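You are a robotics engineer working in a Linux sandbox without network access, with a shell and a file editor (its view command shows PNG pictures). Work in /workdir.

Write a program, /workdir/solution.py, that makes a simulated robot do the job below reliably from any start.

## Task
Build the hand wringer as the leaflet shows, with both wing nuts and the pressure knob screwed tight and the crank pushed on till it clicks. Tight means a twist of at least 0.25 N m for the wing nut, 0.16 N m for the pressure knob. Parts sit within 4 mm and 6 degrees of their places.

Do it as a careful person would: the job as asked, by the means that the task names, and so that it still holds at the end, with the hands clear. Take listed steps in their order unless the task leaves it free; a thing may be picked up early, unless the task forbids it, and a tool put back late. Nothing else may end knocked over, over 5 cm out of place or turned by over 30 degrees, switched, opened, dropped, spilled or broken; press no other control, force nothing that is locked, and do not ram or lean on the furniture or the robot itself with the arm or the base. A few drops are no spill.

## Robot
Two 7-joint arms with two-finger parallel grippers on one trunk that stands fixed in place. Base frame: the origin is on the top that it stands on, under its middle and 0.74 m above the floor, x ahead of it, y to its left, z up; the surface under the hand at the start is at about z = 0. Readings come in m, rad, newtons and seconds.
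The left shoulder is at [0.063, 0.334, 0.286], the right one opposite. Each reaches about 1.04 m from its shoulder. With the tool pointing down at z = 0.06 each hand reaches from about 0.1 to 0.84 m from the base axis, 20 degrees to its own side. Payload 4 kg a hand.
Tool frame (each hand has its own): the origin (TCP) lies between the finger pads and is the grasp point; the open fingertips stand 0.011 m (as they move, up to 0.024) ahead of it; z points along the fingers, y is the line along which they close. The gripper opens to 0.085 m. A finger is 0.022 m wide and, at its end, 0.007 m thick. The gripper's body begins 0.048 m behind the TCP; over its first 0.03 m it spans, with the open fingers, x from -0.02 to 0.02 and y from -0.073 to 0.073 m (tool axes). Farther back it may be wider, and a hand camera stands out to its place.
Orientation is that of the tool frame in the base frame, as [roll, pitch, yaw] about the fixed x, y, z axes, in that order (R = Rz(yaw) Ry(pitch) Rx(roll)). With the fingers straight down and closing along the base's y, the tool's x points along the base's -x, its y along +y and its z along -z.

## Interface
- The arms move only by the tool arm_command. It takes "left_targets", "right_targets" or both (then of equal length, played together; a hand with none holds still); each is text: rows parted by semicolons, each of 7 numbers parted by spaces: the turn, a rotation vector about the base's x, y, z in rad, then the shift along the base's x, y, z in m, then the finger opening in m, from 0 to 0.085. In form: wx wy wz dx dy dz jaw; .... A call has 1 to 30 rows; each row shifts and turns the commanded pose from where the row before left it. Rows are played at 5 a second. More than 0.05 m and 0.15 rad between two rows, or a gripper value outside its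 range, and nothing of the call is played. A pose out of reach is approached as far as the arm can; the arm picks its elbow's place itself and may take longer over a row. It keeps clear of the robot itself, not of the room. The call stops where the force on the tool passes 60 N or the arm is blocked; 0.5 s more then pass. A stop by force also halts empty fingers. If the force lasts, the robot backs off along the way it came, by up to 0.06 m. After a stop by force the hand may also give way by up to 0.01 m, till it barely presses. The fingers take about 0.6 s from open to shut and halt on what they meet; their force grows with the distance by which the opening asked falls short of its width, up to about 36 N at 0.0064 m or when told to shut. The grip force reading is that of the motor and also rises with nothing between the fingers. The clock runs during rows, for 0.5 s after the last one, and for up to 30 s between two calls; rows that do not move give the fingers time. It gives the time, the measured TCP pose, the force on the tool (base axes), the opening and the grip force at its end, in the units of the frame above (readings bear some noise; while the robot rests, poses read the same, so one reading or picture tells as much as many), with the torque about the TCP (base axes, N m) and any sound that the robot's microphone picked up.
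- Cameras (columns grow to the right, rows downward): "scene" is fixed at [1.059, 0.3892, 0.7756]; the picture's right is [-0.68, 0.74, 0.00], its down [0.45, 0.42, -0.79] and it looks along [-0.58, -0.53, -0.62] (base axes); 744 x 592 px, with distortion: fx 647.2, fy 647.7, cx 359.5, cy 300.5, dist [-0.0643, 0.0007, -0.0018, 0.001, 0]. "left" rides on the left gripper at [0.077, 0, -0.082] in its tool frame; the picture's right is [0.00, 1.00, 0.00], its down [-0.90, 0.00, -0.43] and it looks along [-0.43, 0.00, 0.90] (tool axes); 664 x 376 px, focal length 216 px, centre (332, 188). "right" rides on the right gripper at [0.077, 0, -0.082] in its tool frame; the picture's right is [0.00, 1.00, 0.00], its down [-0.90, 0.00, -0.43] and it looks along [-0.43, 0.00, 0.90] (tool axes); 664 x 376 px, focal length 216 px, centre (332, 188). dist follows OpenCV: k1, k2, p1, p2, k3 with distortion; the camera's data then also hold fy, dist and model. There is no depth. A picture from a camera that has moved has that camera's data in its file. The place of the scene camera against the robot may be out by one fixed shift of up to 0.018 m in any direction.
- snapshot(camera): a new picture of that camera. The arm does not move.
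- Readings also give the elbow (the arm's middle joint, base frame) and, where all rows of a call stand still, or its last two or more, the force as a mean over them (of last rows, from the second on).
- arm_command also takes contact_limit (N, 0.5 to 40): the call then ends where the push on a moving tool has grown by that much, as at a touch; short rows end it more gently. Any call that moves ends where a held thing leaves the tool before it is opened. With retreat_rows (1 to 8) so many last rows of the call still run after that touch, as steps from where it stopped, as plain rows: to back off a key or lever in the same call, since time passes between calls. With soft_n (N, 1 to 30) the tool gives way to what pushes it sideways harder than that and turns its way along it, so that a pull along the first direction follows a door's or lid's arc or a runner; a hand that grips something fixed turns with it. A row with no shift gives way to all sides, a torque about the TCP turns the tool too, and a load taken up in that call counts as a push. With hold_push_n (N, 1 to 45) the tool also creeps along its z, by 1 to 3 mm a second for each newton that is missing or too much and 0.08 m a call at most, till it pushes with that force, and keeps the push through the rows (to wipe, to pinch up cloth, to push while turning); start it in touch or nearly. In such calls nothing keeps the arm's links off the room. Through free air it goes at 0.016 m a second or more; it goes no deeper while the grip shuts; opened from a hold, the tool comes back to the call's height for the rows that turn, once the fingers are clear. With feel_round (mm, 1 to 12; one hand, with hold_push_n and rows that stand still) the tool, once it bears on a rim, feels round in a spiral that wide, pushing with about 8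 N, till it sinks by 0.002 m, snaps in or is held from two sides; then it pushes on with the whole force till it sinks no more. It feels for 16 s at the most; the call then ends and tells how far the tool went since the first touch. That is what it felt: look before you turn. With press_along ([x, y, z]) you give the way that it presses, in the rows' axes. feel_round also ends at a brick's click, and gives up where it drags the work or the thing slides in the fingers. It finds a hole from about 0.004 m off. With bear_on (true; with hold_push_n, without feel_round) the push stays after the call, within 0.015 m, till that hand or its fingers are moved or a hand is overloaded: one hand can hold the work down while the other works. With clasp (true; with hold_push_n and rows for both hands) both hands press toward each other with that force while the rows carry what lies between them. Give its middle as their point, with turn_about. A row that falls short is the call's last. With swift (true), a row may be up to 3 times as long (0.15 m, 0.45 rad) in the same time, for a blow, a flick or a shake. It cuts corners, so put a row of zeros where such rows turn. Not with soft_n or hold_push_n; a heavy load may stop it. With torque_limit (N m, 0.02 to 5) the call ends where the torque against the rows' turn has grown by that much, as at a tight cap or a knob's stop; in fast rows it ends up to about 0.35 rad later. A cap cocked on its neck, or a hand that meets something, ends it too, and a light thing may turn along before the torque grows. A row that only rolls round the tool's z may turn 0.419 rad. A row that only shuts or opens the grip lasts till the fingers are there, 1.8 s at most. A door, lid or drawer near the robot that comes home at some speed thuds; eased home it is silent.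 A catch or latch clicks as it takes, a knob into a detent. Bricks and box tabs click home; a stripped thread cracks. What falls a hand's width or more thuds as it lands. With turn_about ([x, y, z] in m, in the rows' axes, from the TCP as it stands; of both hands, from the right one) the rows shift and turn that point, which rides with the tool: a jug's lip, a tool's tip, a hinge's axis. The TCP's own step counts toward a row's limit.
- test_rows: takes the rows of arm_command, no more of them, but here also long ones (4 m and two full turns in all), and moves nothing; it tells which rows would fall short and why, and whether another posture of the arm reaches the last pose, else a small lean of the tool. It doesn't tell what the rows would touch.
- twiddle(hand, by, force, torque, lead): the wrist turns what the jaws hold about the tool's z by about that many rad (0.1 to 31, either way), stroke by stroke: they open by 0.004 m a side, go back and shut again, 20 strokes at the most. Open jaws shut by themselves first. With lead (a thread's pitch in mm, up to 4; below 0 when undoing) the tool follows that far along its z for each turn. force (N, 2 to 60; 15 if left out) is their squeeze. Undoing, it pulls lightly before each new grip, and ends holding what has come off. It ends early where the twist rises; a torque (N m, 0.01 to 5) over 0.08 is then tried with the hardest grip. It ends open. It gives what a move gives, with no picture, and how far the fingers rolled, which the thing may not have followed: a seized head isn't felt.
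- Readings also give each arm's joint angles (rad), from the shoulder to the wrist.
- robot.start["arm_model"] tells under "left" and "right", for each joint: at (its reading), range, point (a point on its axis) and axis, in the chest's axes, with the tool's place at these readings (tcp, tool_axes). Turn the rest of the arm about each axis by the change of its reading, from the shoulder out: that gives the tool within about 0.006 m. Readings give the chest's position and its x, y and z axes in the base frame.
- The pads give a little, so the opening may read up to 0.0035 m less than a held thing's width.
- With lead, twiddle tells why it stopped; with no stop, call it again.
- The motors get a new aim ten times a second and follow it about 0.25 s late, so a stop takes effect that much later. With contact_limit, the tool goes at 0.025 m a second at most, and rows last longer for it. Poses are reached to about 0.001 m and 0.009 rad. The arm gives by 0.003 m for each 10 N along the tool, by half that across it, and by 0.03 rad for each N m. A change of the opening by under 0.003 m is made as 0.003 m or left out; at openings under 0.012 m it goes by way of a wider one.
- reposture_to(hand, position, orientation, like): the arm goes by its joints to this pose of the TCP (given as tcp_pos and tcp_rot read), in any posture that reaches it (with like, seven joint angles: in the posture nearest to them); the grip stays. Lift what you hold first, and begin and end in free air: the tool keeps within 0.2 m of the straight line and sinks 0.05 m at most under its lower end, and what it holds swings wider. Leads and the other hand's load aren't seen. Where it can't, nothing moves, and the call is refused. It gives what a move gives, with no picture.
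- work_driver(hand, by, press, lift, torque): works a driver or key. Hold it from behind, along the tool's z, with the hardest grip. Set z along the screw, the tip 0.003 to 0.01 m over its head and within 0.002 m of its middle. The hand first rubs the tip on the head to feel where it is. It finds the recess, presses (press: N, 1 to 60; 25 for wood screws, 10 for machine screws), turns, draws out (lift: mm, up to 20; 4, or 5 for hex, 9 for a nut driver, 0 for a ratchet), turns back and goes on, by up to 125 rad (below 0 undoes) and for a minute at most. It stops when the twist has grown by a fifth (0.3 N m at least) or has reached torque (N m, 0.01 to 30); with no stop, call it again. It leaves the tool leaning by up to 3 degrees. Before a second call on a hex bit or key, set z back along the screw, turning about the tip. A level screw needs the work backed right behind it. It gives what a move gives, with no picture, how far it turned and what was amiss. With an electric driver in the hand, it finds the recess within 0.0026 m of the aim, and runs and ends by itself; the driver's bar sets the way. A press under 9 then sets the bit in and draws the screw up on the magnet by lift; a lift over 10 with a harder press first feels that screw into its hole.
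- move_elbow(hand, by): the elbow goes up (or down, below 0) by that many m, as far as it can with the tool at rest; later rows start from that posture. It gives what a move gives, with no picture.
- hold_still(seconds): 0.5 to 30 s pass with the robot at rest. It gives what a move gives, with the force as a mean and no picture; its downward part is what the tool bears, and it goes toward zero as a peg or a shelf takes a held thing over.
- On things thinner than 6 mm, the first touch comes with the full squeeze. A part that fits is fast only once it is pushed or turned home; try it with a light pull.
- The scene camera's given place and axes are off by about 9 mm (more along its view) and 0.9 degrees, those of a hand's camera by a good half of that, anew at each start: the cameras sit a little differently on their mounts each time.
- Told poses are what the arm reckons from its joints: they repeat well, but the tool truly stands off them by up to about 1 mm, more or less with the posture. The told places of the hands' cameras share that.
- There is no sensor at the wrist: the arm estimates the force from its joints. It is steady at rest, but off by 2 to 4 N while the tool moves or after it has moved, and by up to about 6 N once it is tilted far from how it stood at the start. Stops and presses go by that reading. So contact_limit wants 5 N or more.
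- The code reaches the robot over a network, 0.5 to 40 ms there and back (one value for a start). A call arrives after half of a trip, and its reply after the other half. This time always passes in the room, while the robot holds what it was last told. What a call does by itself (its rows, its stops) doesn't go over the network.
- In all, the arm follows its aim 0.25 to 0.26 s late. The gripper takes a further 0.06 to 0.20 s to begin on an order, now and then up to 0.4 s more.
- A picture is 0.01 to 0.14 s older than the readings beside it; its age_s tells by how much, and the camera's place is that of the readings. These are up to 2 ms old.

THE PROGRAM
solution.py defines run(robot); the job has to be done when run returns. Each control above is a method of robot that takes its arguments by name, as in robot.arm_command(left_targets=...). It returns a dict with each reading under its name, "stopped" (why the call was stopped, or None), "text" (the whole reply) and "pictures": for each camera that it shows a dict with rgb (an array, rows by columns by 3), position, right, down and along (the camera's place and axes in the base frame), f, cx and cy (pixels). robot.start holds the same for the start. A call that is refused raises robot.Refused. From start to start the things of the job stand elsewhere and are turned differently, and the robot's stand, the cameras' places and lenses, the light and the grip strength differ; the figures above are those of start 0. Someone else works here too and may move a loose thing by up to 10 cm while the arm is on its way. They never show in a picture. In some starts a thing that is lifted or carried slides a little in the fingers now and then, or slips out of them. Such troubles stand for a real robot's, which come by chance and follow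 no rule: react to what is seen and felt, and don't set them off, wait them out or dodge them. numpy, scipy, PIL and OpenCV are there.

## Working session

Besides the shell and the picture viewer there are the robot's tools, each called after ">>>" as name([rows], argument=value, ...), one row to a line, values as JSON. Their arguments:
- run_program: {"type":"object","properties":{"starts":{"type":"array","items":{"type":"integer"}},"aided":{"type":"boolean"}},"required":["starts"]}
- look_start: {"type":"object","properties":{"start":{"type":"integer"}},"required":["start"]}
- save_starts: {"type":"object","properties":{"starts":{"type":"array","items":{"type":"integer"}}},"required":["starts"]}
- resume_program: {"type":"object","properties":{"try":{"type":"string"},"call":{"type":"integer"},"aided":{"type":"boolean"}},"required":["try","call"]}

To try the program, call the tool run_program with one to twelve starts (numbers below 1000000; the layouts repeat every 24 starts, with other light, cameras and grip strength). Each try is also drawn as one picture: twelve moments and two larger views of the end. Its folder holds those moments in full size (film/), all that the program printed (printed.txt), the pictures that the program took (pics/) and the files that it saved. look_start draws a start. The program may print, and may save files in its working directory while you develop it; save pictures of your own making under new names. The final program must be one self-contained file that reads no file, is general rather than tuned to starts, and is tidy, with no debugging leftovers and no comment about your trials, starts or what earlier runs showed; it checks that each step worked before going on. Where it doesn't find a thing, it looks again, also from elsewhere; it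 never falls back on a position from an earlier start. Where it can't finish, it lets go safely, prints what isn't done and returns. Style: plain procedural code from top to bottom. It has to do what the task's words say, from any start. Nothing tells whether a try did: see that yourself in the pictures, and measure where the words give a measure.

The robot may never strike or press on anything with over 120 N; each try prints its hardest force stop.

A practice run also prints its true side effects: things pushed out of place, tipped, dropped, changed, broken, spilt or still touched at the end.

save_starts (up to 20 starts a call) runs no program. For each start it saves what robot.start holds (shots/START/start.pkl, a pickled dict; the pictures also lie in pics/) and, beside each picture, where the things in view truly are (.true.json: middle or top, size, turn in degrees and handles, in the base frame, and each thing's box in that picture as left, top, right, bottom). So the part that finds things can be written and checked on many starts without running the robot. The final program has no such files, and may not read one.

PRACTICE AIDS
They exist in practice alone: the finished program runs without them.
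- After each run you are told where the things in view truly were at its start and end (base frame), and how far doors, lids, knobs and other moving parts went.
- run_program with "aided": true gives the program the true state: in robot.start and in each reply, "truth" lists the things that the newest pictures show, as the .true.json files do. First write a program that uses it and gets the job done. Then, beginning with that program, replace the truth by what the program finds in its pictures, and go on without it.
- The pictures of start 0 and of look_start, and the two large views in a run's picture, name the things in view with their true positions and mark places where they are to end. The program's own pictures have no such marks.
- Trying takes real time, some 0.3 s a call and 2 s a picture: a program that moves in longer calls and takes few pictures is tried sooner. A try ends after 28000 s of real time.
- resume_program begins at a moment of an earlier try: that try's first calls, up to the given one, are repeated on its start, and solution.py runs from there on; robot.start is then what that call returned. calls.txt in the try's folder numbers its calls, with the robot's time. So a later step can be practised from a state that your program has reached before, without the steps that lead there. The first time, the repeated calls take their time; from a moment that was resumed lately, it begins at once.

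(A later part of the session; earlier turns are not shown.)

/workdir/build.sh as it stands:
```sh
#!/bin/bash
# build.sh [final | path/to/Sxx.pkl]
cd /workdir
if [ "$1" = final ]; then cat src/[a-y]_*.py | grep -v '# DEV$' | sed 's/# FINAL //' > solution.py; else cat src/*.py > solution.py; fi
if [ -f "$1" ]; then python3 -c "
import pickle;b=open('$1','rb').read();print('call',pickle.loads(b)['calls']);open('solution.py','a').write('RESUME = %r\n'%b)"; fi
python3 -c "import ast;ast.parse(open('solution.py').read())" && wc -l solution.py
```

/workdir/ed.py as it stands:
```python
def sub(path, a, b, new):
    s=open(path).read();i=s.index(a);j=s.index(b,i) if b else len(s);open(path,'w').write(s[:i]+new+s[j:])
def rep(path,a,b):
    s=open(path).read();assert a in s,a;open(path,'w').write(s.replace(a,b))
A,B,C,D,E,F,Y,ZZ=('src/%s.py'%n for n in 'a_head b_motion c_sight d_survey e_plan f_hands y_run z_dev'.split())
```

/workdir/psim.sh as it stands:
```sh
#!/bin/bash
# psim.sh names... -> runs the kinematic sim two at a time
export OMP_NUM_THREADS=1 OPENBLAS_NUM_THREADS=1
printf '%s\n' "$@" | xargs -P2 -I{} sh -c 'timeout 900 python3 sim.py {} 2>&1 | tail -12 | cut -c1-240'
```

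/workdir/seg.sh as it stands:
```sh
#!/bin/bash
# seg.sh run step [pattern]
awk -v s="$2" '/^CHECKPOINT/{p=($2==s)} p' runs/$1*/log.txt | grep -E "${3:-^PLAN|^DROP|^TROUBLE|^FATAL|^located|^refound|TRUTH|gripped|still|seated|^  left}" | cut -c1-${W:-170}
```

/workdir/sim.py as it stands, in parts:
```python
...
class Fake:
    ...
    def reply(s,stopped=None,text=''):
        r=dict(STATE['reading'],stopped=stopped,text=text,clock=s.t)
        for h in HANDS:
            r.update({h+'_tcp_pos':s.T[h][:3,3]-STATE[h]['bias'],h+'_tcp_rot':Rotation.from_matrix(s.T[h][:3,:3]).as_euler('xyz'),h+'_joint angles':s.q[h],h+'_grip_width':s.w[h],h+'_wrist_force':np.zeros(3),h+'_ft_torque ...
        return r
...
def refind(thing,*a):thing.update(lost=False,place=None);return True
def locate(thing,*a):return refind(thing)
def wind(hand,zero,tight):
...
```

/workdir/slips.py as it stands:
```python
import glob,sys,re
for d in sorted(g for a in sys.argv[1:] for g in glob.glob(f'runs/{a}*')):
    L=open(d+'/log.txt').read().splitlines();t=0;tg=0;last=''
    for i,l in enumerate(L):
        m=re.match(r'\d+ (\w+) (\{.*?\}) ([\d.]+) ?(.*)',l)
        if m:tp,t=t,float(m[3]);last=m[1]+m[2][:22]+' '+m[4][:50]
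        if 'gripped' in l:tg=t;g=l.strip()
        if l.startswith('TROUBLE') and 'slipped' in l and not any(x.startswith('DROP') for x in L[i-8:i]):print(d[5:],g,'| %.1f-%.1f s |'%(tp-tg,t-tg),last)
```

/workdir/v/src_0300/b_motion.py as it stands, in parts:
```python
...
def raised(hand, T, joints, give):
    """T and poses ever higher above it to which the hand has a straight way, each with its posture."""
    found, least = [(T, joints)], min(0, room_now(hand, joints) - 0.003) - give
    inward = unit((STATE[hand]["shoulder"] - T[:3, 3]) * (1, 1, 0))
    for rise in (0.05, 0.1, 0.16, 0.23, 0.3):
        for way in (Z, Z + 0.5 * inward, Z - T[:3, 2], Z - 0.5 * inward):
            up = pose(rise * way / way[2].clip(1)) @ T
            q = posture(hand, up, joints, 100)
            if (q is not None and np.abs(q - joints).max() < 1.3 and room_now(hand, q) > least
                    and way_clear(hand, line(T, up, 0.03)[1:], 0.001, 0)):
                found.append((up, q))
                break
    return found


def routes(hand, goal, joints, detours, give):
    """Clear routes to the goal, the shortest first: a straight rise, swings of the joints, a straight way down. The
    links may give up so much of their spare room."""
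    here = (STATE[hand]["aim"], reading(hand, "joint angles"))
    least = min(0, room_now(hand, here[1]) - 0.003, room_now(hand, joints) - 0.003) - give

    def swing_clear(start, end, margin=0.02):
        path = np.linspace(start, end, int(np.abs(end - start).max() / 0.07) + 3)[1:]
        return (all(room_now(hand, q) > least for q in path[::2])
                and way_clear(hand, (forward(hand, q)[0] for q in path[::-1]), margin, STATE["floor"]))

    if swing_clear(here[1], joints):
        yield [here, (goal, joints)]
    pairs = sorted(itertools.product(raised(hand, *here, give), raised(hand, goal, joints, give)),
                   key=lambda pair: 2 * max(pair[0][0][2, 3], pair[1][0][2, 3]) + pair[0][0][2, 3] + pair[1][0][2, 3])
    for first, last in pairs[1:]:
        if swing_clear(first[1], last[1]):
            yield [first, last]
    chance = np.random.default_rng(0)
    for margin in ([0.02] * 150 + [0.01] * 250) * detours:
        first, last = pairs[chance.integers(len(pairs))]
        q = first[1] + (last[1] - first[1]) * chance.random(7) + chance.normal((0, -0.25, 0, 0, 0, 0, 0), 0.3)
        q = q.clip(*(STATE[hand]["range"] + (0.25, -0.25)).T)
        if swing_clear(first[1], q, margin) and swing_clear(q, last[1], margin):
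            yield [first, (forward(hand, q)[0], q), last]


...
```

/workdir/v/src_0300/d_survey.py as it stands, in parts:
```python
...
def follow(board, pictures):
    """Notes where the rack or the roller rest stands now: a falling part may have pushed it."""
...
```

```bash
cd /workdir; python3 - <<'E'
from ed import *
rep('sim.py',"h+'_grip_width':s.w[h],","h+'_grip_width':s.w[h],h+'_gripper_force':30*bool(s.grip[h]),")
rep('sim.py',"def locate(thing,*a)","def follow(*a):pass\ndef locate(thing,*a)")
E
time ./psim.sh 031_start124 031_start125 031_start126 031_start127 031_start129 031_start130
```

```text
031_start125 sim 1060 cpu 58 [10.17  1.54  6.43  1.47] 
    lower bearing x1 4s SIM short left meets ['park', 'go', 'travel', 'glide']
031_start124 sim 1112 cpu 63 [10.48  1.59  6.66  1.45] 
031_start126 sim 1262 cpu 59 [10.92  1.62  6.69  1.44] 
    pressure knob x3 9s SIM short left meets ['watch', 'look_from', 'travel', 'glide'] | SIM short right meets ['carry', 'set_down', 'lower_in', 'glide'] | TROUBLE the pressure knob didn't go into its place
031_start127 sim 1107 cpu 64 [10.61  1.71  7.06  2.16] 
031_start129 sim 1065 cpu 61 [10.44  1.68  7.3   1.57] 
031_start130 sim 1107 cpu 66 [10.66  1.6   6.89  1.29] 
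real	3m17.241s
user	6m15.178s
sys	0m0.542s
```

```bash
cd /workdir; python3 - <<'E'
from ed import *
rep(B,'for rise in (0.05, 0.1, 0.16, 0.23, 0.3):','for rise in (0.02, 0.045, 0.075, 0.115, 0.165, 0.23, 0.3):')
rep(B,'''    for first, last in pairs[1:]:
        if swing_clear(first[1], last[1]):
            yield [first, last]
''','''    for first, last in pairs[1:]:
        if swing_clear(first[1], last[1]):
            yield [first, last]
''')
E
time ./psim.sh 031_start124 031_start125 031_start127 031_start129
```

```text
031_start125 sim 1059 cpu 71 [9.97 1.5  6.53 1.33] 
    lower bearing x1 5s SIM short left meets ['park', 'go', 'travel', 'glide']
031_start124 sim 1107 cpu 78 [10.24  1.52  6.46  1.18] 
031_start129 sim 1061 cpu 67 [10.14  1.57  6.9   1.18] 
031_start127 sim 1108 cpu 73 [10.27  1.62  6.91  1.42] 
real	2m28.376s
user	4m52.593s
sys	0m0.423s
```

```bash
cd /workdir
./build.sh; tail -2 solution.py | cut -c1-80
```

```text
2523 solution.py
        log("DROP", held["thing"]["kind"], "%.1f" % (STATE["reading"]["clock"] -
        for w in (min(0.085, held["width"] + 0.006), STATE[hand]["jaw"]): order(
```

>>> run_program(starts=[148,149,150,151,152,153,154,155,156,157,158,159])

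```text
start 148: the program ran to its end; ended at 1697 s after 794 calls; force stops 0; side effects: none; picture: runs/037_start148/film.png
truly, at the start (base frame, m): drip pan middle [0.198, 0.255, 0.011], turned 102.0 degrees; lower bearing middle [0.455, -0.371, 0.013], turned -114.0 degrees; upper bearing middle [0.378, -0.375, 0.013], turned 76.0 degrees; lower bearing middle [0.461, -0.125, 0.013], turned -30.0 degrees; upper bearing middle [0.552, -0.292, 0.013], turned 50.0 degrees; lower roller middle [0.415, -0.442, 0.026], turned 90.0 degrees; upper roller middle [0.433, -0.522, 0.026], turned 90.0 degrees; leaf spring middle [0.482, 0.275, 0.01], turned -10.0 degrees; top bar middle [0.423, -0.645, 0.01], turned -11.0 degrees; wringer washer middle [0.538, -0.172, 0.017], turned 90.0 degrees; wringer washer middle [0.538, -0.118, 0.017], turned 90.0 degrees; feed board middle [0.359, 0.056, 0.006], turned 170.0 degrees; wing nut middle [0.518, -0.362, 0.011], turned -94.0 degrees; wing nut middle [0.456, -0.266, 0.011], turned -102.0 degrees; pressure knob middle [0.372, -0.027, 0.017], turned 170.0 degrees; wringer crank middle [0.518, 0.148, 0.012], turned -14.0 degrees
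truly, at the end (base frame, m): drip pan middle [0.325, -0.189, 0.027], turned -90.0 degrees; lower bearing middle [0.326, -0.079, 0.069], turned -90.0 degrees; upper bearing middle [0.325, -0.078, 0.127], turned 90.0 degrees; lower bearing middle [0.325, -0.303, 0.069], turned -90.0 degrees; upper bearing middle [0.325, -0.302, 0.127], turned 90.0 degrees; lower roller middle [0.325, -0.175, 0.078], turned 0.0 degrees; upper roller middle [0.324, -0.192, 0.118], turned 3.0 degrees; leaf spring middle [0.326, -0.19, 0.149], turned -90.0 degrees; top bar middle [0.325, -0.19, 0.175], turned 90.0 degrees; feed board middle [0.381, -0.189, 0.086], turned 90.0 degrees; wing nut middle [0.306, -0.078, 0.19], turned 136.0 degrees; wing nut middle [0.344, -0.302, 0.19], turned 90.0 degrees; pressure knob middle [0.325, -0.19, 0.185], turned -49.0 degrees; wringer crank middle [0.325, -0.01, 0.052], turned -180.0 degrees; leaflet middle [0.09, -0.615, 0.133], turned 104.0 degrees; roller rest middle [0.432, -0.483, 0.008], turned 90.0 degrees
The wringer is built.

start 149: the program ran to its end; ended at 1854 s after 852 calls; force stops 0; side effects: none; picture: runs/037_start149/film.png
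truly, at the start (base frame, m): drip pan middle [0.488, 0.142, 0.011], turned -152.0 degrees; lower bearing middle [0.498, -0.385, 0.013], turned 59.0 degrees; upper bearing middle [0.467, -0.476, 0.013], turned -179.0 degrees; lower bearing middle [0.314, -0.481, 0.013], turned 69.0 degrees; upper bearing middle [0.449, -0.276, 0.013], turned -91.0 degrees; lower roller middle [0.404, -0.554, 0.026], turned 90.0 degrees; upper roller middle [0.421, -0.634, 0.026], turned 90.0 degrees; leaf spring middle [0.311, 0.165, 0.01], turned -72.0 degrees; top bar middle [0.368, -0.807, 0.01], turned 1.0 degrees; wringer washer middle [0.554, -0.26, 0.017], turned 103.0 degrees; wringer washer middle [0.542, -0.208, 0.017], turned 103.0 degrees; feed board middle [0.262, -0.057, 0.006], turned -175.0 degrees; wing nut middle [0.411, -0.484, 0.011], turned -144.0 degrees; wing nut middle [0.441, -0.107, 0.011], turned 161.0 degrees; pressure knob middle [0.594, -0.219, 0.017], turned 115.0 degrees; wringer crank middle [0.5, -0.014, 0.012], turned 74.0 degrees
truly, at the end (base frame, m): drip pan middle [0.325, -0.291, 0.027], turned -90.0 degrees; lower bearing middle [0.325, -0.403, 0.069], turned 90.0 degrees; upper bearing middle [0.325, -0.178, 0.127], turned -90.0 degrees; lower bearing middle [0.326, -0.179, 0.069], turned 90.0 degrees; upper bearing middle [0.325, -0.402, 0.127], turned 90.0 degrees; lower roller middle [0.325, -0.275, 0.078], turned 0.0 degrees; upper roller middle [0.324, -0.291, 0.118], turned -180.0 degrees; leaf spring middle [0.326, -0.291, 0.149], turned -90.0 degrees; top bar middle [0.325, -0.29, 0.175], turned -90.0 degrees; feed board middle [0.381, -0.29, 0.086], turned -90.0 degrees; wing nut middle [0.306, -0.178, 0.19], turned -80.0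 degrees; wing nut middle [0.344, -0.402, 0.19], turned -123.0 degrees; pressure knob middle [0.325, -0.29, 0.185], turned -48.0 degrees; wringer crank middle [0.325, -0.11, 0.052], turned -178.0 degrees; leaflet middle [0.066, -0.641, 0.133], turned 95.0 degrees; roller rest middle [0.421, -0.594, 0.008], turned 90.0 degrees
Trying again: the wing nut slipped out of the fingers.
The wringer is built.

start 150: the program ran to its end; ended at 1733 s after 803 calls; force stops 0; side effects: none; picture: runs/037_start150/film.png
truly, at the start (base frame, m): drip pan middle [0.395, 0.107, 0.011], turned -148.0 degrees; lower bearing middle [0.563, -0.331, 0.013], turned 7.0 degrees; upper bearing middle [0.559, -0.454, 0.013], turned -175.0 degrees; lower bearing middle [0.343, -0.478, 0.013], turned -173.0 degrees; upper bearing middle [0.422, -0.471, 0.013], turned -26.0 degrees; lower roller middle [0.431, -0.558, 0.026], turned 85.0 degrees; upper roller middle [0.441, -0.639, 0.026], turned 85.0 degrees; leaf spring middle [0.229, -0.1, 0.01], turned -177.0 degrees; top bar middle [0.346, -0.821, 0.01], turned -30.0 degrees; wringer washer middle [0.5, -0.287, 0.017], turned 90.0 degrees; wringer washer middle [0.5, -0.233, 0.017], turned 90.0 degrees; feed board middle [0.35, -0.019, 0.006], turned -176.0 degrees; wing nut middle [0.48, -0.39, 0.011], turned -122.0 degrees; wing nut middle [0.556, 0.088, 0.011], turned 4.0 degrees; pressure knob middle [0.298, -0.063, 0.012], turned -95.0 degrees; wringer crank middle [0.559, -0.014, 0.012], turned 162.0 degrees
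truly, at the end (base frame, m): drip pan middle [0.326, -0.291, 0.027], turned 90.0 degrees; lower bearing middle [0.325, -0.403, 0.069], turned -90.0 degrees; upper bearing middle [0.325, -0.402, 0.127], turned -90.0 degrees; lower bearing middle [0.326, -0.179, 0.069], turned -90.0 degrees; upper bearing middle [0.325, -0.179, 0.127], turned 90.0 degrees; lower roller middle [0.325, -0.275, 0.078], turned 0.0 degrees; upper roller middle [0.324, -0.291, 0.118], turned -180.0 degrees; leaf spring middle [0.326, -0.291, 0.149], turned -90.0 degrees; top bar middle [0.325, -0.29, 0.175], turned -90.0 degrees; wringer washer middle [0.344, -0.402, 0.178], turned -38.0 degrees; feed board middle [0.381, -0.29, 0.086], turned 90.0 degrees; wing nut middle [0.344, -0.402, 0.19], turned 77.0 degrees; wing nut middle [0.306, -0.178, 0.19], turned -62.0 degrees; pressure knob middle [0.325, -0.29, 0.185], turned -16.0 degrees; wringer crank middle [0.326, -0.11, 0.052], turned 0.0 degrees; leaflet middle [0.096, -0.621, 0.133], turned 89.0 degrees
The wringer is built.

start 151: the program ran to its end; ended at 1727 s after 798 calls; force stops 0; side effects: none; picture: runs/037_start151/film.png
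truly, at the start (base frame, m): drip pan middle [0.308, 0.268, 0.011], turned -89.0 degrees; lower bearing middle [0.151, -0.333, 0.013], turned 174.0 degrees; upper bearing middle [0.46, -0.369, 0.013], turned 94.0 degrees; lower bearing middle [0.402, -0.157, 0.013], turned -172.0 degrees; upper bearing middle [0.455, -0.273, 0.013], turned -21.0 degrees; lower roller middle [0.354, -0.495, 0.026], turned 95.0 degrees; upper roller middle [0.379, -0.573, 0.026], turned 95.0 degrees; leaf spring middle [0.248, 0.111, 0.01], turned -176.0 degrees; top bar middle [0.331, -0.761, 0.01], turned 111.0 degrees; wringer washer middle [0.505, -0.176, 0.017], turned 96.0 degrees; wringer washer middle [0.5, -0.123, 0.017], turned 96.0 degrees; feed board middle [0.3, -0.021, 0.006], turned -21.0 degrees; wing nut middle [0.501, 0.034, 0.011], turned -99.0 degrees; wing nut middle [0.517, -0.277, 0.011], turned 91.0 degrees; pressure knob middle [0.394, 0.023, 0.017], turned 61.0 degrees; wringer crank middle [0.471, 0.192, 0.012], turned 177.0 degrees
truly, at the end (base frame, m): drip pan middle [0.276, -0.242, 0.027], turned 90.0 degrees; lower bearing middle [0.276, -0.129, 0.069], turned 90.0 degrees; upper bearing middle [0.275, -0.353, 0.126], turned 90.0 degrees; lower bearing middle [0.276, -0.353, 0.069], turned -90.0 degrees; upper bearing middle [0.275, -0.129, 0.127], turned 90.0 degrees; lower roller middle [0.275, -0.225, 0.078], turned 0.0 degrees; upper roller middle [0.274, -0.242, 0.118], turned -179.0 degrees; leaf spring middle [0.276, -0.241, 0.149], turned 90.0 degrees; top bar middle [0.276, -0.24, 0.175], turned -90.0 degrees; wringer washer middle [0.294, -0.352, 0.178], turned -38.0 degrees; wringer washer middle [0.257, -0.128, 0.178], turned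 -67.0 degrees; feed board middle [0.331, -0.24, 0.086], turned 90.0 degrees; wing nut middle [0.256, -0.128, 0.19], turned 137.0 degrees; wing nut middle [0.294, -0.352, 0.19], turned -96.0 degrees; pressure knob middle [0.276, -0.24, 0.185], turned -53.0 degrees; wringer crank middle [0.274, -0.06, 0.052], turned -180.0 degrees
The wringer is built.

start 152: the program ran to its end; ended at 1818 s after 853 calls; force stops 0; side effects: none; picture: runs/037_start152/film.png
truly, at the start (base frame, m): drip pan middle [0.357, 0.173, 0.011], turned -148.0 degrees; lower bearing middle [0.184, -0.39, 0.013], turned 153.0 degrees; upper bearing middle [0.557, -0.542, 0.013], turned 167.0 degrees; lower bearing middle [0.469, -0.323, 0.013], turned -2.0 degrees; upper bearing middle [0.529, -0.398, 0.013], turned -103.0 degrees; lower roller middle [0.349, -0.522, 0.026], turned 92.0 degrees; upper roller middle [0.369, -0.601, 0.026], turned 92.0 degrees; leaf spring middle [0.375, 0.045, 0.01], turned -180.0 degrees; top bar middle [0.421, -0.749, 0.01], turned -164.0 degrees; wringer washer middle [0.538, -0.272, 0.017], turned 90.0 degrees; wringer washer middle [0.538, -0.218, 0.017], turned 90.0 degrees; feed board middle [0.393, -0.067, 0.006], turned -6.0 degrees; wing nut middle [0.516, -0.45, 0.011], turned 33.0 degrees; wing nut middle [0.441, -0.415, 0.011], turned 67.0 degrees; pressure knob middle [0.384, -0.036, 0.028], turned 105.0 degrees; wringer crank middle [0.581, 0.0, 0.012], turned -105.0 degrees
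truly, at the end (base frame, m): drip pan middle [0.325, -0.287, 0.027], turned 90.0 degrees; lower bearing middle [0.325, -0.402, 0.069], turned -90.0 degrees; upper bearing middle [0.325, -0.402, 0.127], turned -90.0 degrees; lower bearing middle [0.326, -0.179, 0.069], turned -90.0 degrees; upper bearing middle [0.325, -0.178, 0.127], turned 90.0 degrees; lower roller middle [0.325, -0.275, 0.078], turned 0.0 degrees; upper roller middle [0.324, -0.292, 0.118], turned -180.0 degrees; leaf spring middle [0.326, -0.291, 0.149], turned -90.0 degrees; top bar middle [0.326, -0.29, 0.175], turned -90.0 degrees; wringer washer middle [0.306, -0.177, 0.178], turned 19.0 degrees; wringer washer middle [0.343, -0.402, 0.178], turned -38.0 degrees; feed board middle [0.382, -0.29, 0.086], turned -90.0 degrees; wing nut middle [0.306, -0.178, 0.19], turned -71.0 degrees; wing nut middle [0.344, -0.402, 0.19], turned -104.0 degrees; pressure knob middle [0.326, -0.29, 0.185], turned -61.0 degrees; wringer crank middle [0.326, -0.11, 0.052], turned 0.0 degrees
The wringer is built.

start 153: the program ran to its end; ended at 1697 s after 796 calls; force stops 0; side effects: none; picture: runs/037_start153/film.png
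truly, at the start (base frame, m): drip pan middle [0.401, 0.209, 0.011], turned 12.0 degrees; lower bearing middle [0.251, -0.467, 0.013], turned 166.0 degrees; upper bearing middle [0.228, -0.406, 0.013], turned -165.0 degrees; lower bearing middle [0.382, -0.101, 0.013], turned 143.0 degrees; upper bearing middle [0.563, -0.148, 0.013], turned -145.0 degrees; lower roller middle [0.368, -0.579, 0.026], turned 93.0 degrees; upper roller middle [0.389, -0.658, 0.026], turned 93.0 degrees; leaf spring middle [0.309, 0.069, 0.01], turned 12.0 degrees; top bar middle [0.369, -0.814, 0.01], turned 8.0 degrees; wringer washer middle [0.524, -0.348, 0.017], turned 81.0 degrees; wringer washer middle [0.533, -0.295, 0.017], turned 81.0 degrees; feed board middle [0.36, -0.02, 0.006], turned 180.0 degrees; wing nut middle [0.436, -0.504, 0.011], turned 154.0 degrees; wing nut middle [0.481, -0.141, 0.011], turned -103.0 degrees; pressure knob middle [0.344, -0.04, 0.028], turned -122.0 degrees; wringer crank middle [0.489, 0.062, 0.012], turned 88.0 degrees
truly, at the end (base frame, m): drip pan middle [0.325, -0.29, 0.027], turned -90.0 degrees; lower bearing middle [0.326, -0.179, 0.069], turned -90.0 degrees; upper bearing middle [0.325, -0.179, 0.127], turned -90.0 degrees; lower bearing middle [0.325, -0.403, 0.069], turned -90.0 degrees; upper bearing middle [0.325, -0.403, 0.127], turned -90.0 degrees; lower roller middle [0.325, -0.275, 0.078], turned 0.0 degrees; upper roller middle [0.324, -0.292, 0.118], turned 180.0 degrees; leaf spring middle [0.326, -0.29, 0.149], turned 90.0 degrees; top bar middle [0.325, -0.29, 0.175], turned -90.0 degrees; wringer washer middle [0.306, -0.179, 0.178], turned -67.0 degrees; wringer washer middle [0.344, -0.402, 0.178], turned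 -38.0 degrees; feed board middle [0.381, -0.29, 0.086], turned -90.0 degrees; wing nut middle [0.306, -0.178, 0.19], turned -61.0 degrees; wing nut middle [0.344, -0.402, 0.19], turned -105.0 degrees; pressure knob middle [0.325, -0.29, 0.185], turned -62.0 degrees; wringer crank middle [0.326, -0.11, 0.052], turned 0.0 degrees
The wringer is built.

start 154: the program ran to its end; ended at 1741 s after 809 calls; force stops 0; side effects: none; picture: runs/037_start154/film.png
truly, at the start (base frame, m): drip pan middle [0.39, 0.227, 0.011], turned 44.0 degrees; lower bearing middle [0.559, -0.659, 0.013], turned -77.0 degrees; upper bearing middle [0.542, -0.376, 0.013], turned 171.0 degrees; lower bearing middle [0.453, -0.416, 0.013], turned 22.0 degrees; upper bearing middle [0.534, -0.479, 0.013], turned -59.0 degrees; lower roller middle [0.318, -0.54, 0.026], turned 95.0 degrees; upper roller middle [0.343, -0.618, 0.026], turned 95.0 degrees; leaf spring middle [0.277, 0.06, 0.01], turned 175.0 degrees; top bar middle [0.282, -0.796, 0.01], turned -148.0 degrees; wringer washer middle [0.535, -0.238, 0.017], turned 96.0 degrees; wringer washer middle [0.529, -0.184, 0.017], turned 96.0 degrees; feed board middle [0.328, -0.01, 0.006], turned 178.0 degrees; wing nut middle [0.455, -0.282, 0.011], turned -86.0 degrees; wing nut middle [0.456, -0.12, 0.011], turned 94.0 degrees; pressure knob middle [0.31, -0.062, 0.017], turned -121.0 degrees; wringer crank middle [0.579, -0.017, 0.012], turned -46.0 degrees
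truly, at the end (base frame, m): drip pan middle [0.326, -0.29, 0.027], turned -90.0 degrees; lower bearing middle [0.325, -0.403, 0.069], turned 90.0 degrees; upper bearing middle [0.325, -0.402, 0.127], turned -90.0 degrees; lower bearing middle [0.326, -0.179, 0.069], turned 90.0 degrees; upper bearing middle [0.325, -0.178, 0.126], turned 90.0 degrees; lower roller middle [0.324, -0.275, 0.078], turned 0.0 degrees; upper roller middle [0.324, -0.292, 0.118], turned 180.0 degrees; leaf spring middle [0.326, -0.29, 0.149], turned 90.0 degrees; top bar middle [0.325, -0.29, 0.175], turned 90.0 degrees; feed board middle [0.38, -0.29, 0.086], turned -90.0 degrees; wing nut middle [0.306, -0.178, 0.19], turned 109.0 degrees; wing nut middle [0.344, -0.402, 0.19], turned -124.0 degrees; pressure knob middle [0.325, -0.29, 0.185], turned 112.0 degrees; wringer crank middle [0.326, -0.11, 0.052], turned -1.0 degrees; roller rest middle [0.339, -0.578, 0.008], turned 95.0 degrees; leaflet middle [0.015, -0.673, 0.133], turned 90.0 degrees
The wringer is built.

start 155: the program ran to its end; ended at 727 s after 285 calls; force stops 0; side effects: wr high1 on the floor; picture: runs/037_start155/film.png
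truly, at the start (base frame, m): drip pan middle [0.441, 0.249, 0.011], turned -73.0 degrees; lower bearing middle [0.54, -0.367, 0.013], turned 97.0 degrees; upper bearing middle [0.229, -0.317, 0.013], turned 13.0 degrees; lower bearing middle [0.529, -0.428, 0.013], turned -50.0 degrees; upper bearing middle [0.605, -0.383, 0.013], turned 29.0 degrees; lower roller middle [0.355, -0.513, 0.026], turned 100.0 degrees; upper roller middle [0.386, -0.589, 0.026], turned 100.0 degrees; leaf spring middle [0.425, 0.095, 0.01], turned -180.0 degrees; top bar middle [0.446, -0.751, 0.01], turned -14.0 degrees; wringer washer middle [0.577, -0.218, 0.017], turned 89.0 degrees; wringer washer middle [0.577, -0.164, 0.017], turned 89.0 degrees; feed board middle [0.396, -0.001, 0.006], turned 175.0 degrees; wing nut middle [0.403, -0.065, 0.011], turned -167.0 degrees; wing nut middle [0.511, -0.126, 0.011], turned 47.0 degrees; pressure knob middle [0.59, 0.026, 0.017], turned -173.0 degrees; wringer crank middle [0.61, 0.109, 0.012], turned -114.0 degrees
truly, at the end (base frame, m): drip pan middle [0.376, -0.239, 0.027], turned 90.0 degrees; lower bearing middle [0.375, -0.128, 0.069], turned 90.0 degrees; upper bearing middle [0.374, -0.352, 0.127], turned 90.0 degrees; lower bearing middle [0.375, -0.352, 0.069], turned -90.0 degrees; upper bearing middle [1.048, -0.764, -0.727], turned 25.0 degrees; lower roller middle [0.375, -0.223, 0.078], turned 0.0 degrees; upper roller middle [0.374, -0.24, 0.118], turned 180.0 degrees; leaf spring middle [0.425, 0.095, 0.01], turned -180.0 degrees; top bar middle [0.446, -0.751, 0.01], turned -14.0 degrees; wringer washer middle [0.577, -0.218, 0.017], turned 89.0 degrees; wringer washer middle [0.577, -0.164, 0.017], turned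 89.0 degrees; feed board middle [0.396, -0.001, 0.006], turned 175.0 degrees; wing nut middle [0.403, -0.065, 0.011], turned -167.0 degrees; wing nut middle [0.511, -0.126, 0.011], turned 47.0 degrees; pressure knob middle [0.59, 0.026, 0.017], turned -173.0 degrees; wringer crank middle [0.61, 0.109, 0.012], turned -114.0 degrees
Trying again: the upper bearing slipped out of the fingers.
Stopped: the upper bearing wasn't found again. Not done: upper bearing, leaf spring, top bar, washer, washer, wing nut, wing nut, pressure knob, feed board, crank.

start 156: the program ran to its end; ended at 1961 s after 921 calls; force stops 0; side effects: none; picture: runs/037_start156/film.png
truly, at the start (base frame, m): drip pan middle [0.353, 0.215, 0.011], turned 17.0 degrees; lower bearing middle [0.21, -0.333, 0.013], turned -36.0 degrees; upper bearing middle [0.547, -0.43, 0.013], turned -131.0 degrees; lower bearing middle [0.454, -0.409, 0.013], turned 48.0 degrees; upper bearing middle [0.584, -0.539, 0.013], turned -106.0 degrees; lower roller middle [0.388, -0.542, 0.026], turned 90.0 degrees; upper roller middle [0.404, -0.622, 0.026], turned 90.0 degrees; leaf spring middle [0.433, 0.05, 0.01], turned 170.0 degrees; top bar middle [0.341, -0.754, 0.01], turned -20.0 degrees; wringer washer middle [0.513, -0.273, 0.017], turned 69.0 degrees; wringer washer middle [0.532, -0.222, 0.017], turned 69.0 degrees; feed board middle [0.337, -0.051, 0.006], turned -167.0 degrees; wing nut middle [0.506, -0.361, 0.011], turned -78.0 degrees; wing nut middle [0.443, -0.213, 0.011], turned 82.0 degrees; pressure knob middle [0.428, -0.066, 0.017], turned 104.0 degrees; wringer crank middle [0.528, -0.058, 0.012], turned 180.0 degrees
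truly, at the end (base frame, m): drip pan middle [0.324, -0.29, 0.027], turned 90.0 degrees; lower bearing middle [0.326, -0.179, 0.069], turned -90.0 degrees; upper bearing middle [0.325, -0.402, 0.127], turned -90.0 degrees; lower bearing middle [0.326, -0.402, 0.069], turned -90.0 degrees; upper bearing middle [0.325, -0.179, 0.127], turned -90.0 degrees; lower roller middle [0.325, -0.275, 0.078], turned 0.0 degrees; upper roller middle [0.324, -0.292, 0.118], turned -180.0 degrees; leaf spring middle [0.326, -0.291, 0.149], turned 90.0 degrees; top bar middle [0.325, -0.29, 0.175], turned -90.0 degrees; wringer washer middle [0.306, -0.178, 0.178], turned -67.0 degrees; feed board middle [0.381, -0.29, 0.086], turned -90.0 degrees; wing nut middle [0.344, -0.402, 0.19], turned 52.0 degrees; wing nut middle [0.306, -0.178, 0.19], turned -62.0 degrees; pressure knob middle [0.325, -0.29, 0.185], turned -64.0 degrees; wringer crank middle [0.326, -0.11, 0.052], turned 0.0 degrees; roller rest middle [0.404, -0.582, 0.008], turned 90.0 degrees
Trying again: the wing nut slipped out of the fingers.
Trying again: the wing nut slipped out of the fingers.
The wringer is built.

start 157: the program ran to its end; ended at 1648 s after 783 calls; force stops 0; side effects: none; picture: runs/037_start157/film.png
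truly, at the start (base frame, m): drip pan middle [0.385, 0.155, 0.011], turned -169.0 degrees; lower bearing middle [0.446, -0.46, 0.013], turned 104.0 degrees; upper bearing middle [0.528, -0.535, 0.013], turned -6.0 degrees; lower bearing middle [0.295, -0.459, 0.013], turned -114.0 degrees; upper bearing middle [0.528, -0.434, 0.013], turned -101.0 degrees; lower roller middle [0.344, -0.567, 0.026], turned 99.0 degrees; upper roller middle [0.374, -0.643, 0.026], turned 99.0 degrees; leaf spring middle [0.203, -0.108, 0.01], turned -176.0 degrees; top bar middle [0.404, -0.772, 0.01], turned 13.0 degrees; wringer washer middle [0.478, -0.268, 0.017], turned 82.0 degrees; wringer washer middle [0.486, -0.215, 0.017], turned 82.0 degrees; feed board middle [0.233, 0.008, 0.006], turned 172.0 degrees; wing nut middle [0.484, -0.347, 0.011], turned -145.0 degrees; wing nut middle [0.427, -0.052, 0.011], turned -133.0 degrees; pressure knob middle [0.241, 0.094, 0.017], turned -106.0 degrees; wringer crank middle [0.443, 0.04, 0.012], turned 167.0 degrees
truly, at the end (base frame, m): drip pan middle [0.325, -0.29, 0.027], turned 90.0 degrees; lower bearing middle [0.325, -0.403, 0.069], turned 90.0 degrees; upper bearing middle [0.325, -0.179, 0.127], turned -90.0 degrees; lower bearing middle [0.326, -0.179, 0.069], turned -90.0 degrees; upper bearing middle [0.325, -0.403, 0.127], turned -90.0 degrees; lower roller middle [0.325, -0.275, 0.078], turned 0.0 degrees; upper roller middle [0.324, -0.292, 0.118], turned -180.0 degrees; leaf spring middle [0.326, -0.291, 0.149], turned -90.0 degrees; top bar middle [0.325, -0.291, 0.175], turned -90.0 degrees; wringer washer middle [0.344, -0.402, 0.178], turned -37.0 degrees; wringer washer middle [0.306, -0.178, 0.178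], turned -69.0 degrees; feed board middle [0.381, -0.291, 0.086], turned -90.0 degrees; wing nut middle [0.344, -0.402, 0.19], turned -103.0 degrees; wing nut middle [0.306, -0.178, 0.19], turned -67.0 degrees; pressure knob middle [0.325, -0.291, 0.185], turned 132.0 degrees; wringer crank middle [0.326, -0.11, 0.052], turned 0.0 degrees
The wringer is built.

start 158: the program ran to its end; ended at 1877 s after 840 calls; force stops 0; side effects: none; picture: runs/037_start158/film.png
truly, at the start (base frame, m): drip pan middle [0.264, 0.207, 0.011], turned 6.0 degrees; lower bearing middle [0.314, -0.059, 0.013], turned 84.0 degrees; upper bearing middle [0.523, -0.32, 0.013], turned -172.0 degrees; lower bearing middle [0.489, 0.019, 0.013], turned -90.0 degrees; upper bearing middle [0.408, -0.398, 0.013], turned 129.0 degrees; lower roller middle [0.362, -0.488, 0.026], turned 89.0 degrees; upper roller middle [0.378, -0.568, 0.026], turned 89.0 degrees; leaf spring middle [0.345, 0.104, 0.01], turned -178.0 degrees; top bar middle [0.348, -0.695, 0.01], turned -4.0 degrees; wringer washer middle [0.508, -0.244, 0.017], turned 96.0 degrees; wringer washer middle [0.502, -0.191, 0.017], turned 96.0 degrees; feed board middle [0.258, 0.031, 0.006], turned -173.0 degrees; wing nut middle [0.427, -0.14, 0.011], turned 86.0 degrees; wing nut middle [0.408, -0.045, 0.011], turned -125.0 degrees; pressure knob middle [0.205, -0.017, 0.017], turned 126.0 degrees; wringer crank middle [0.406, -0.268, 0.012], turned 112.0 degrees
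truly, at the end (base frame, m): drip pan middle [0.275, -0.239, 0.027], turned 91.0 degrees; lower bearing middle [0.275, -0.353, 0.069], turned 90.0 degrees; upper bearing middle [0.275, -0.129, 0.127], turned 90.0 degrees; lower bearing middle [0.276, -0.129, 0.069], turned -90.0 degrees; upper bearing middle [0.275, -0.352, 0.126], turned 90.0 degrees; lower roller middle [0.275, -0.225, 0.078], turned 0.0 degrees; upper roller middle [0.274, -0.242, 0.118], turned -179.0 degrees; leaf spring middle [0.276, -0.24, 0.149], turned 90.0 degrees; top bar middle [0.275, -0.239, 0.175], turned -90.0 degrees; wringer washer middle [0.256, -0.128, 0.178], turned -69.0 degrees; wringer washer middle [0.294, -0.352, 0.178], turned -37.0 degrees; feed board middle [0.332, -0.24, 0.086], turned -90.0 degrees; wing nut middle [0.294, -0.352, 0.19], turned -97.0 degrees; wing nut middle [0.256, -0.128, 0.19], turned -59.0 degrees; pressure knob middle [0.275, -0.239, 0.185], turned -54.0 degrees; wringer crank middle [0.275, -0.06, 0.052], turned -180.0 degrees
The wringer is built.

start 159: the program ran to its end; ended at 2162 s after 943 calls; force stops 0; side effects: wr crank on the floor; picture: runs/037_start159/film.png
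truly, at the start (base frame, m): drip pan middle [0.439, 0.212, 0.011], turned -99.0 degrees; lower bearing middle [0.545, -0.574, 0.013], turned -58.0 degrees; upper bearing middle [0.552, -0.434, 0.013], turned -73.0 degrees; lower bearing middle [0.199, -0.4, 0.013], turned -79.0 degrees; upper bearing middle [0.462, -0.388, 0.013], turned 159.0 degrees; lower roller middle [0.334, -0.541, 0.026], turned 80.0 degrees; upper roller middle [0.337, -0.623, 0.026], turned 80.0 degrees; leaf spring middle [0.353, 0.04, 0.01], turned 180.0 degrees; top bar middle [0.417, -0.775, 0.01], turned 26.0 degrees; wringer washer middle [0.558, -0.294, 0.017], turned 92.0 degrees; wringer washer middle [0.557, -0.24, 0.017], turned 92.0 degrees; feed board middle [0.402, -0.035, 0.006], turned -177.0 degrees; wing nut middle [0.391, -0.447, 0.011], turned -131.0 degrees; wing nut middle [0.231, -0.081, 0.011], turned -42.0 degrees; pressure knob middle [0.42, -0.04, 0.028], turned 156.0 degrees; wringer crank middle [0.422, -0.159, 0.034], turned 101.0 degrees
truly, at the end (base frame, m): drip pan middle [0.325, -0.288, 0.027], turned 90.0 degrees; lower bearing middle [0.325, -0.402, 0.069], turned -89.0 degrees; upper bearing middle [0.324, -0.178, 0.126], turned -90.0 degrees; lower bearing middle [0.325, -0.178, 0.069], turned 89.0 degrees; upper bearing middle [0.324, -0.402, 0.127], turned -90.0 degrees; lower roller middle [0.326, -0.273, 0.078], turned 0.0 degrees; upper roller middle [0.324, -0.29, 0.118], turned -180.0 degrees; leaf spring middle [0.326, -0.291, 0.149], turned -90.0 degrees; top bar middle [0.325, -0.29, 0.175], turned 90.0 degrees; wringer washer middle [0.344, -0.402, 0.178], turned -37.0 degrees; wringer washer middle [0.307, -0.178, 0.178], turned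 -67.0 degrees; feed board middle [0.382, -0.289, 0.086], turned 90.0 degrees; wing nut middle [0.306, -0.178, 0.19], turned 114.0 degrees; wing nut middle [0.344, -0.402, 0.19], turned -109.0 degrees; pressure knob middle [0.325, -0.29, 0.185], turned 111.0 degrees; wringer crank middle [0.6, -0.306, -0.728], turned -20.0 degrees
Trying again: the wing nut slipped out of the fingers.
Trying again: the wing nut slipped out of the fingers.
Trying again: the crank slipped out of the fingers.
FATAL the crank wasn't found again
```

```bash
cd /workdir; python3 slips.py 037; for a in 155:6 159:15; do echo == $a; ./seg.sh 037_start${a%:*} ${a#*:} . | awk '/^PLAN/{p=1} p; /^TROUBLE/{exit}' | grep -v "judge\|sweep\|  fit" | cut -c1-200 | tail -22; done
```

```text
037_start149 gripped wing nut 17.9 of 18.0 34.5 | 3.1-5.5 s | reposture_to{'hand': 'right'} stopped (right hand): the held thing left the tool
037_start155 gripped upper bearing 29.5 of 29.6 39.9 | 2.2-4.7 s | reposture_to{'hand': 'right'} stopped (right hand): the held thing left the tool
037_start156 gripped wing nut 17.9 of 18.0 33.3 | 2.5-6.6 s | reposture_to{'hand': 'right'} stopped (right hand): the held thing left the tool
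037_start156 gripped wing nut 17.9 of 18.0 34.2 | 3.6-5.7 s | reposture_to{'hand': 'right'} stopped (right hand): the held thing left the tool
037_start159 gripped wing nut 16.8 of 27.2 35.2 | 0.0-1.4 s | arm_command{} stopped in row 3 (right hand): the held thing left
037_start159 gripped wing nut 18.0 of 18.0 36.2 | 2.1-5.6 s | reposture_to{'hand': 'right'} stopped (right hand): the held thing left the tool
037_start159 gripped crank 24.8 of 25.0 35.5 | 1.1-2.7 s | arm_command{} stopped in row 2 (right hand): the held thing left
== 155:6
    right off [ 0.325  0.497 -0.262] 0.1 q [-0.147  0.693 -0.017  1.518  0.016  0.934  0.63 ] F [ 0.3  0.2 -0.4] T [ 0.07 -0.06 -0.01] w 43.5
route right [array([ 0.575, -0.401,  0.112]), array([ 0.605, -0.385,  0.096])] [ 0.605 -0.385  0.096]
229 reposture_to {'hand': 'right'} 531.7 
    right off [ 0.236  0.239 -0.009] 0.3 q [-0.091  0.766  0.024  1.426 -0.03   0.951 -0.935] F [-0.3  0.   0.6] T [ 0.07 -0.26  0.12] w 43.5
230 snapshot {'camera': 'right'} None 
picture 56 right cam-aim [0.018 0.418 0.255] cam-tcp [-0.218  0.18   0.264]
refound upper bearing 2.40 moved [ 0.341  0.328 -0.388] 0.2 low -0.6
231 arm_command {} 533.9 
    right off [ 0.489 -0.494 -0.345] 0.3 q [-0.082  0.806  0.033  1.442 -0.03   0.897 -0.946] F [-0.8 -0.6  0.1] T [ 0.16 -0.13  0.06] w 43.5
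232 arm_command {'contact_limit': 14} 535.9 
    right off [-0.311  0.106 -0.545] 0.2 q [-0.082  0.86   0.033  1.464 -0.035  0.82  -0.942] F [-0.9  0.3  0.6] T [ 0.04 -0.23 -0.04] w 43.5
233 arm_command {} 537.0 
    right off [-0.311  0.106 -0.645] 0.2 q [-0.082  0.86   0.033  1.464 -0.035  0.82  -0.942] F [-0.7  0.1  0.7] T [ 0.07 -0.19 -0.02] w 29.5
  gripped upper bearing 29.5 of 29.6 39.9
234 arm_command {} 538.1 
    right off [-0.511  0.206  0.055] 0.2 q [-0.079  0.798  0.038  1.442 -0.035  0.906 -0.942] F [-0.1 -1.2  0.4] T [ 0.25 -0.24  0.14] w 29.5
route right [array([ 0.605, -0.384,  0.15 ]), array([ 0.375, -0.129,  0.254])] [ 0.375 -0.129  0.209]
235 arm_command {} 539.2 
    right off [-0.311  0.106 -0.145] 0.2 q [-0.087  0.698  0.023  1.361 -0.014  1.086 -0.958] F [-0.6 -0.8  0. ] T [ 0.09 -0.21  0.  ] w 29.5
236 reposture_to {'hand': 'right'} 541.7 stopped (right hand): the held thing left the tool; the commanded pose is now the measured one NOTE heard: thud
    right off [  78.027 -121.315  -48.356] 95.3 q [-0.017  0.648  0.023  1.408 -0.016  1.086 -0.583] F [-0.4 -1.1 -0.4] T [ 0.29 -0.25  0.19] w 11.5
TROUBLE the upper bearing slipped out of the fingers
== 159:15
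876 reposture_to {'hand': 'right'} 1928.8 
    right off [0.3   0.347 0.265] 0.2 q [ 0.103  0.876 -0.49   1.325  0.267  1.401  2.751] F [-2.2  0.4  0.1] T [ 0.04 -0.17 -0.15] w 39.3
877 reposture_to {'hand': 'right'} 1931.0 
    right off [-0.641 -0.159  0.177] 0.2 q [ 0.094  1.223 -0.548  0.871  0.267  1.902  2.805] F [-1.8  2.3  0.7] T [-0.09 -0.17  0.15] w 39.3
878 arm_command {} 1931.7 
    right off [0.259 0.441 0.077] 0.2 q [ 0.098  1.255 -0.543  0.869  0.278  1.874  2.81 ] F [-3.4  1.9 -0.3] T [-0.16 -0.15  0.  ] w 39.3
879 snapshot {'camera': 'right'} None 
picture 148 right cam-aim [ 0.284  0.085 -0.168] cam-tcp [ 0.025 -0.356 -0.245]
refound crank 1.72 moved [-0.195 -0.603 -0.212] 1.2 low -1.2
880 arm_command {} 1934.8 
    right off [-0.322 -0.602  0.74 ] 0.4 q [ 0.094  1.23  -0.536  0.99   0.291  1.78   2.772] F [-1.2  3.1 -0.6] T [-0.21  0.04  0.25] w 39.3
881 arm_command {'contact_limit': 14} 1936.7 
    right off [-0.022 -0.01   0.089] 0.2 q [ 0.073  1.227 -0.538  1.117  0.297  1.669  2.749] F [-2.8  2.6 -0.7] T [-0.03 -0.06 -0.05] w 39.3
882 arm_command {} 1937.8 
    right off [ 0.578 -0.11   1.089] 0.3 q [ 0.072  1.227 -0.539  1.115  0.297  1.67   2.751] F [-1.5  2.3  0.8] T [-0.08  0.02  0.  ] w 24.8
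  gripped crank 24.8 of 25.0 35.5
883 arm_command {} 1938.9 
    right off [-0.122 -0.01   0.289] 0.3 q [ 0.066  1.162 -0.555  1.122  0.278  1.724  2.74 ] F [-2.1  1.9 -2. ] T [-0.06  0.02 -0.01] w 24.8
route right [array([ 0.439, -0.182,  0.147]), array([ 0.325, -0.083,  0.32 ])] [ 0.325 -0.083  0.09 ]
884 arm_command {} 1940.5 stopped in row 2 (right hand): the held thing left the tool; the commanded pose is now the measured one
    right off [ 0.178 -0.21   0.189] 0.2 q [ 0.058  1.058 -0.586  1.093  0.243  1.855  2.726] F [-1.3  1.1  0. ] T [ 0.04 -0.03 -0.11] w 6.5
TROUBLE the crank slipped out of the fingers
```

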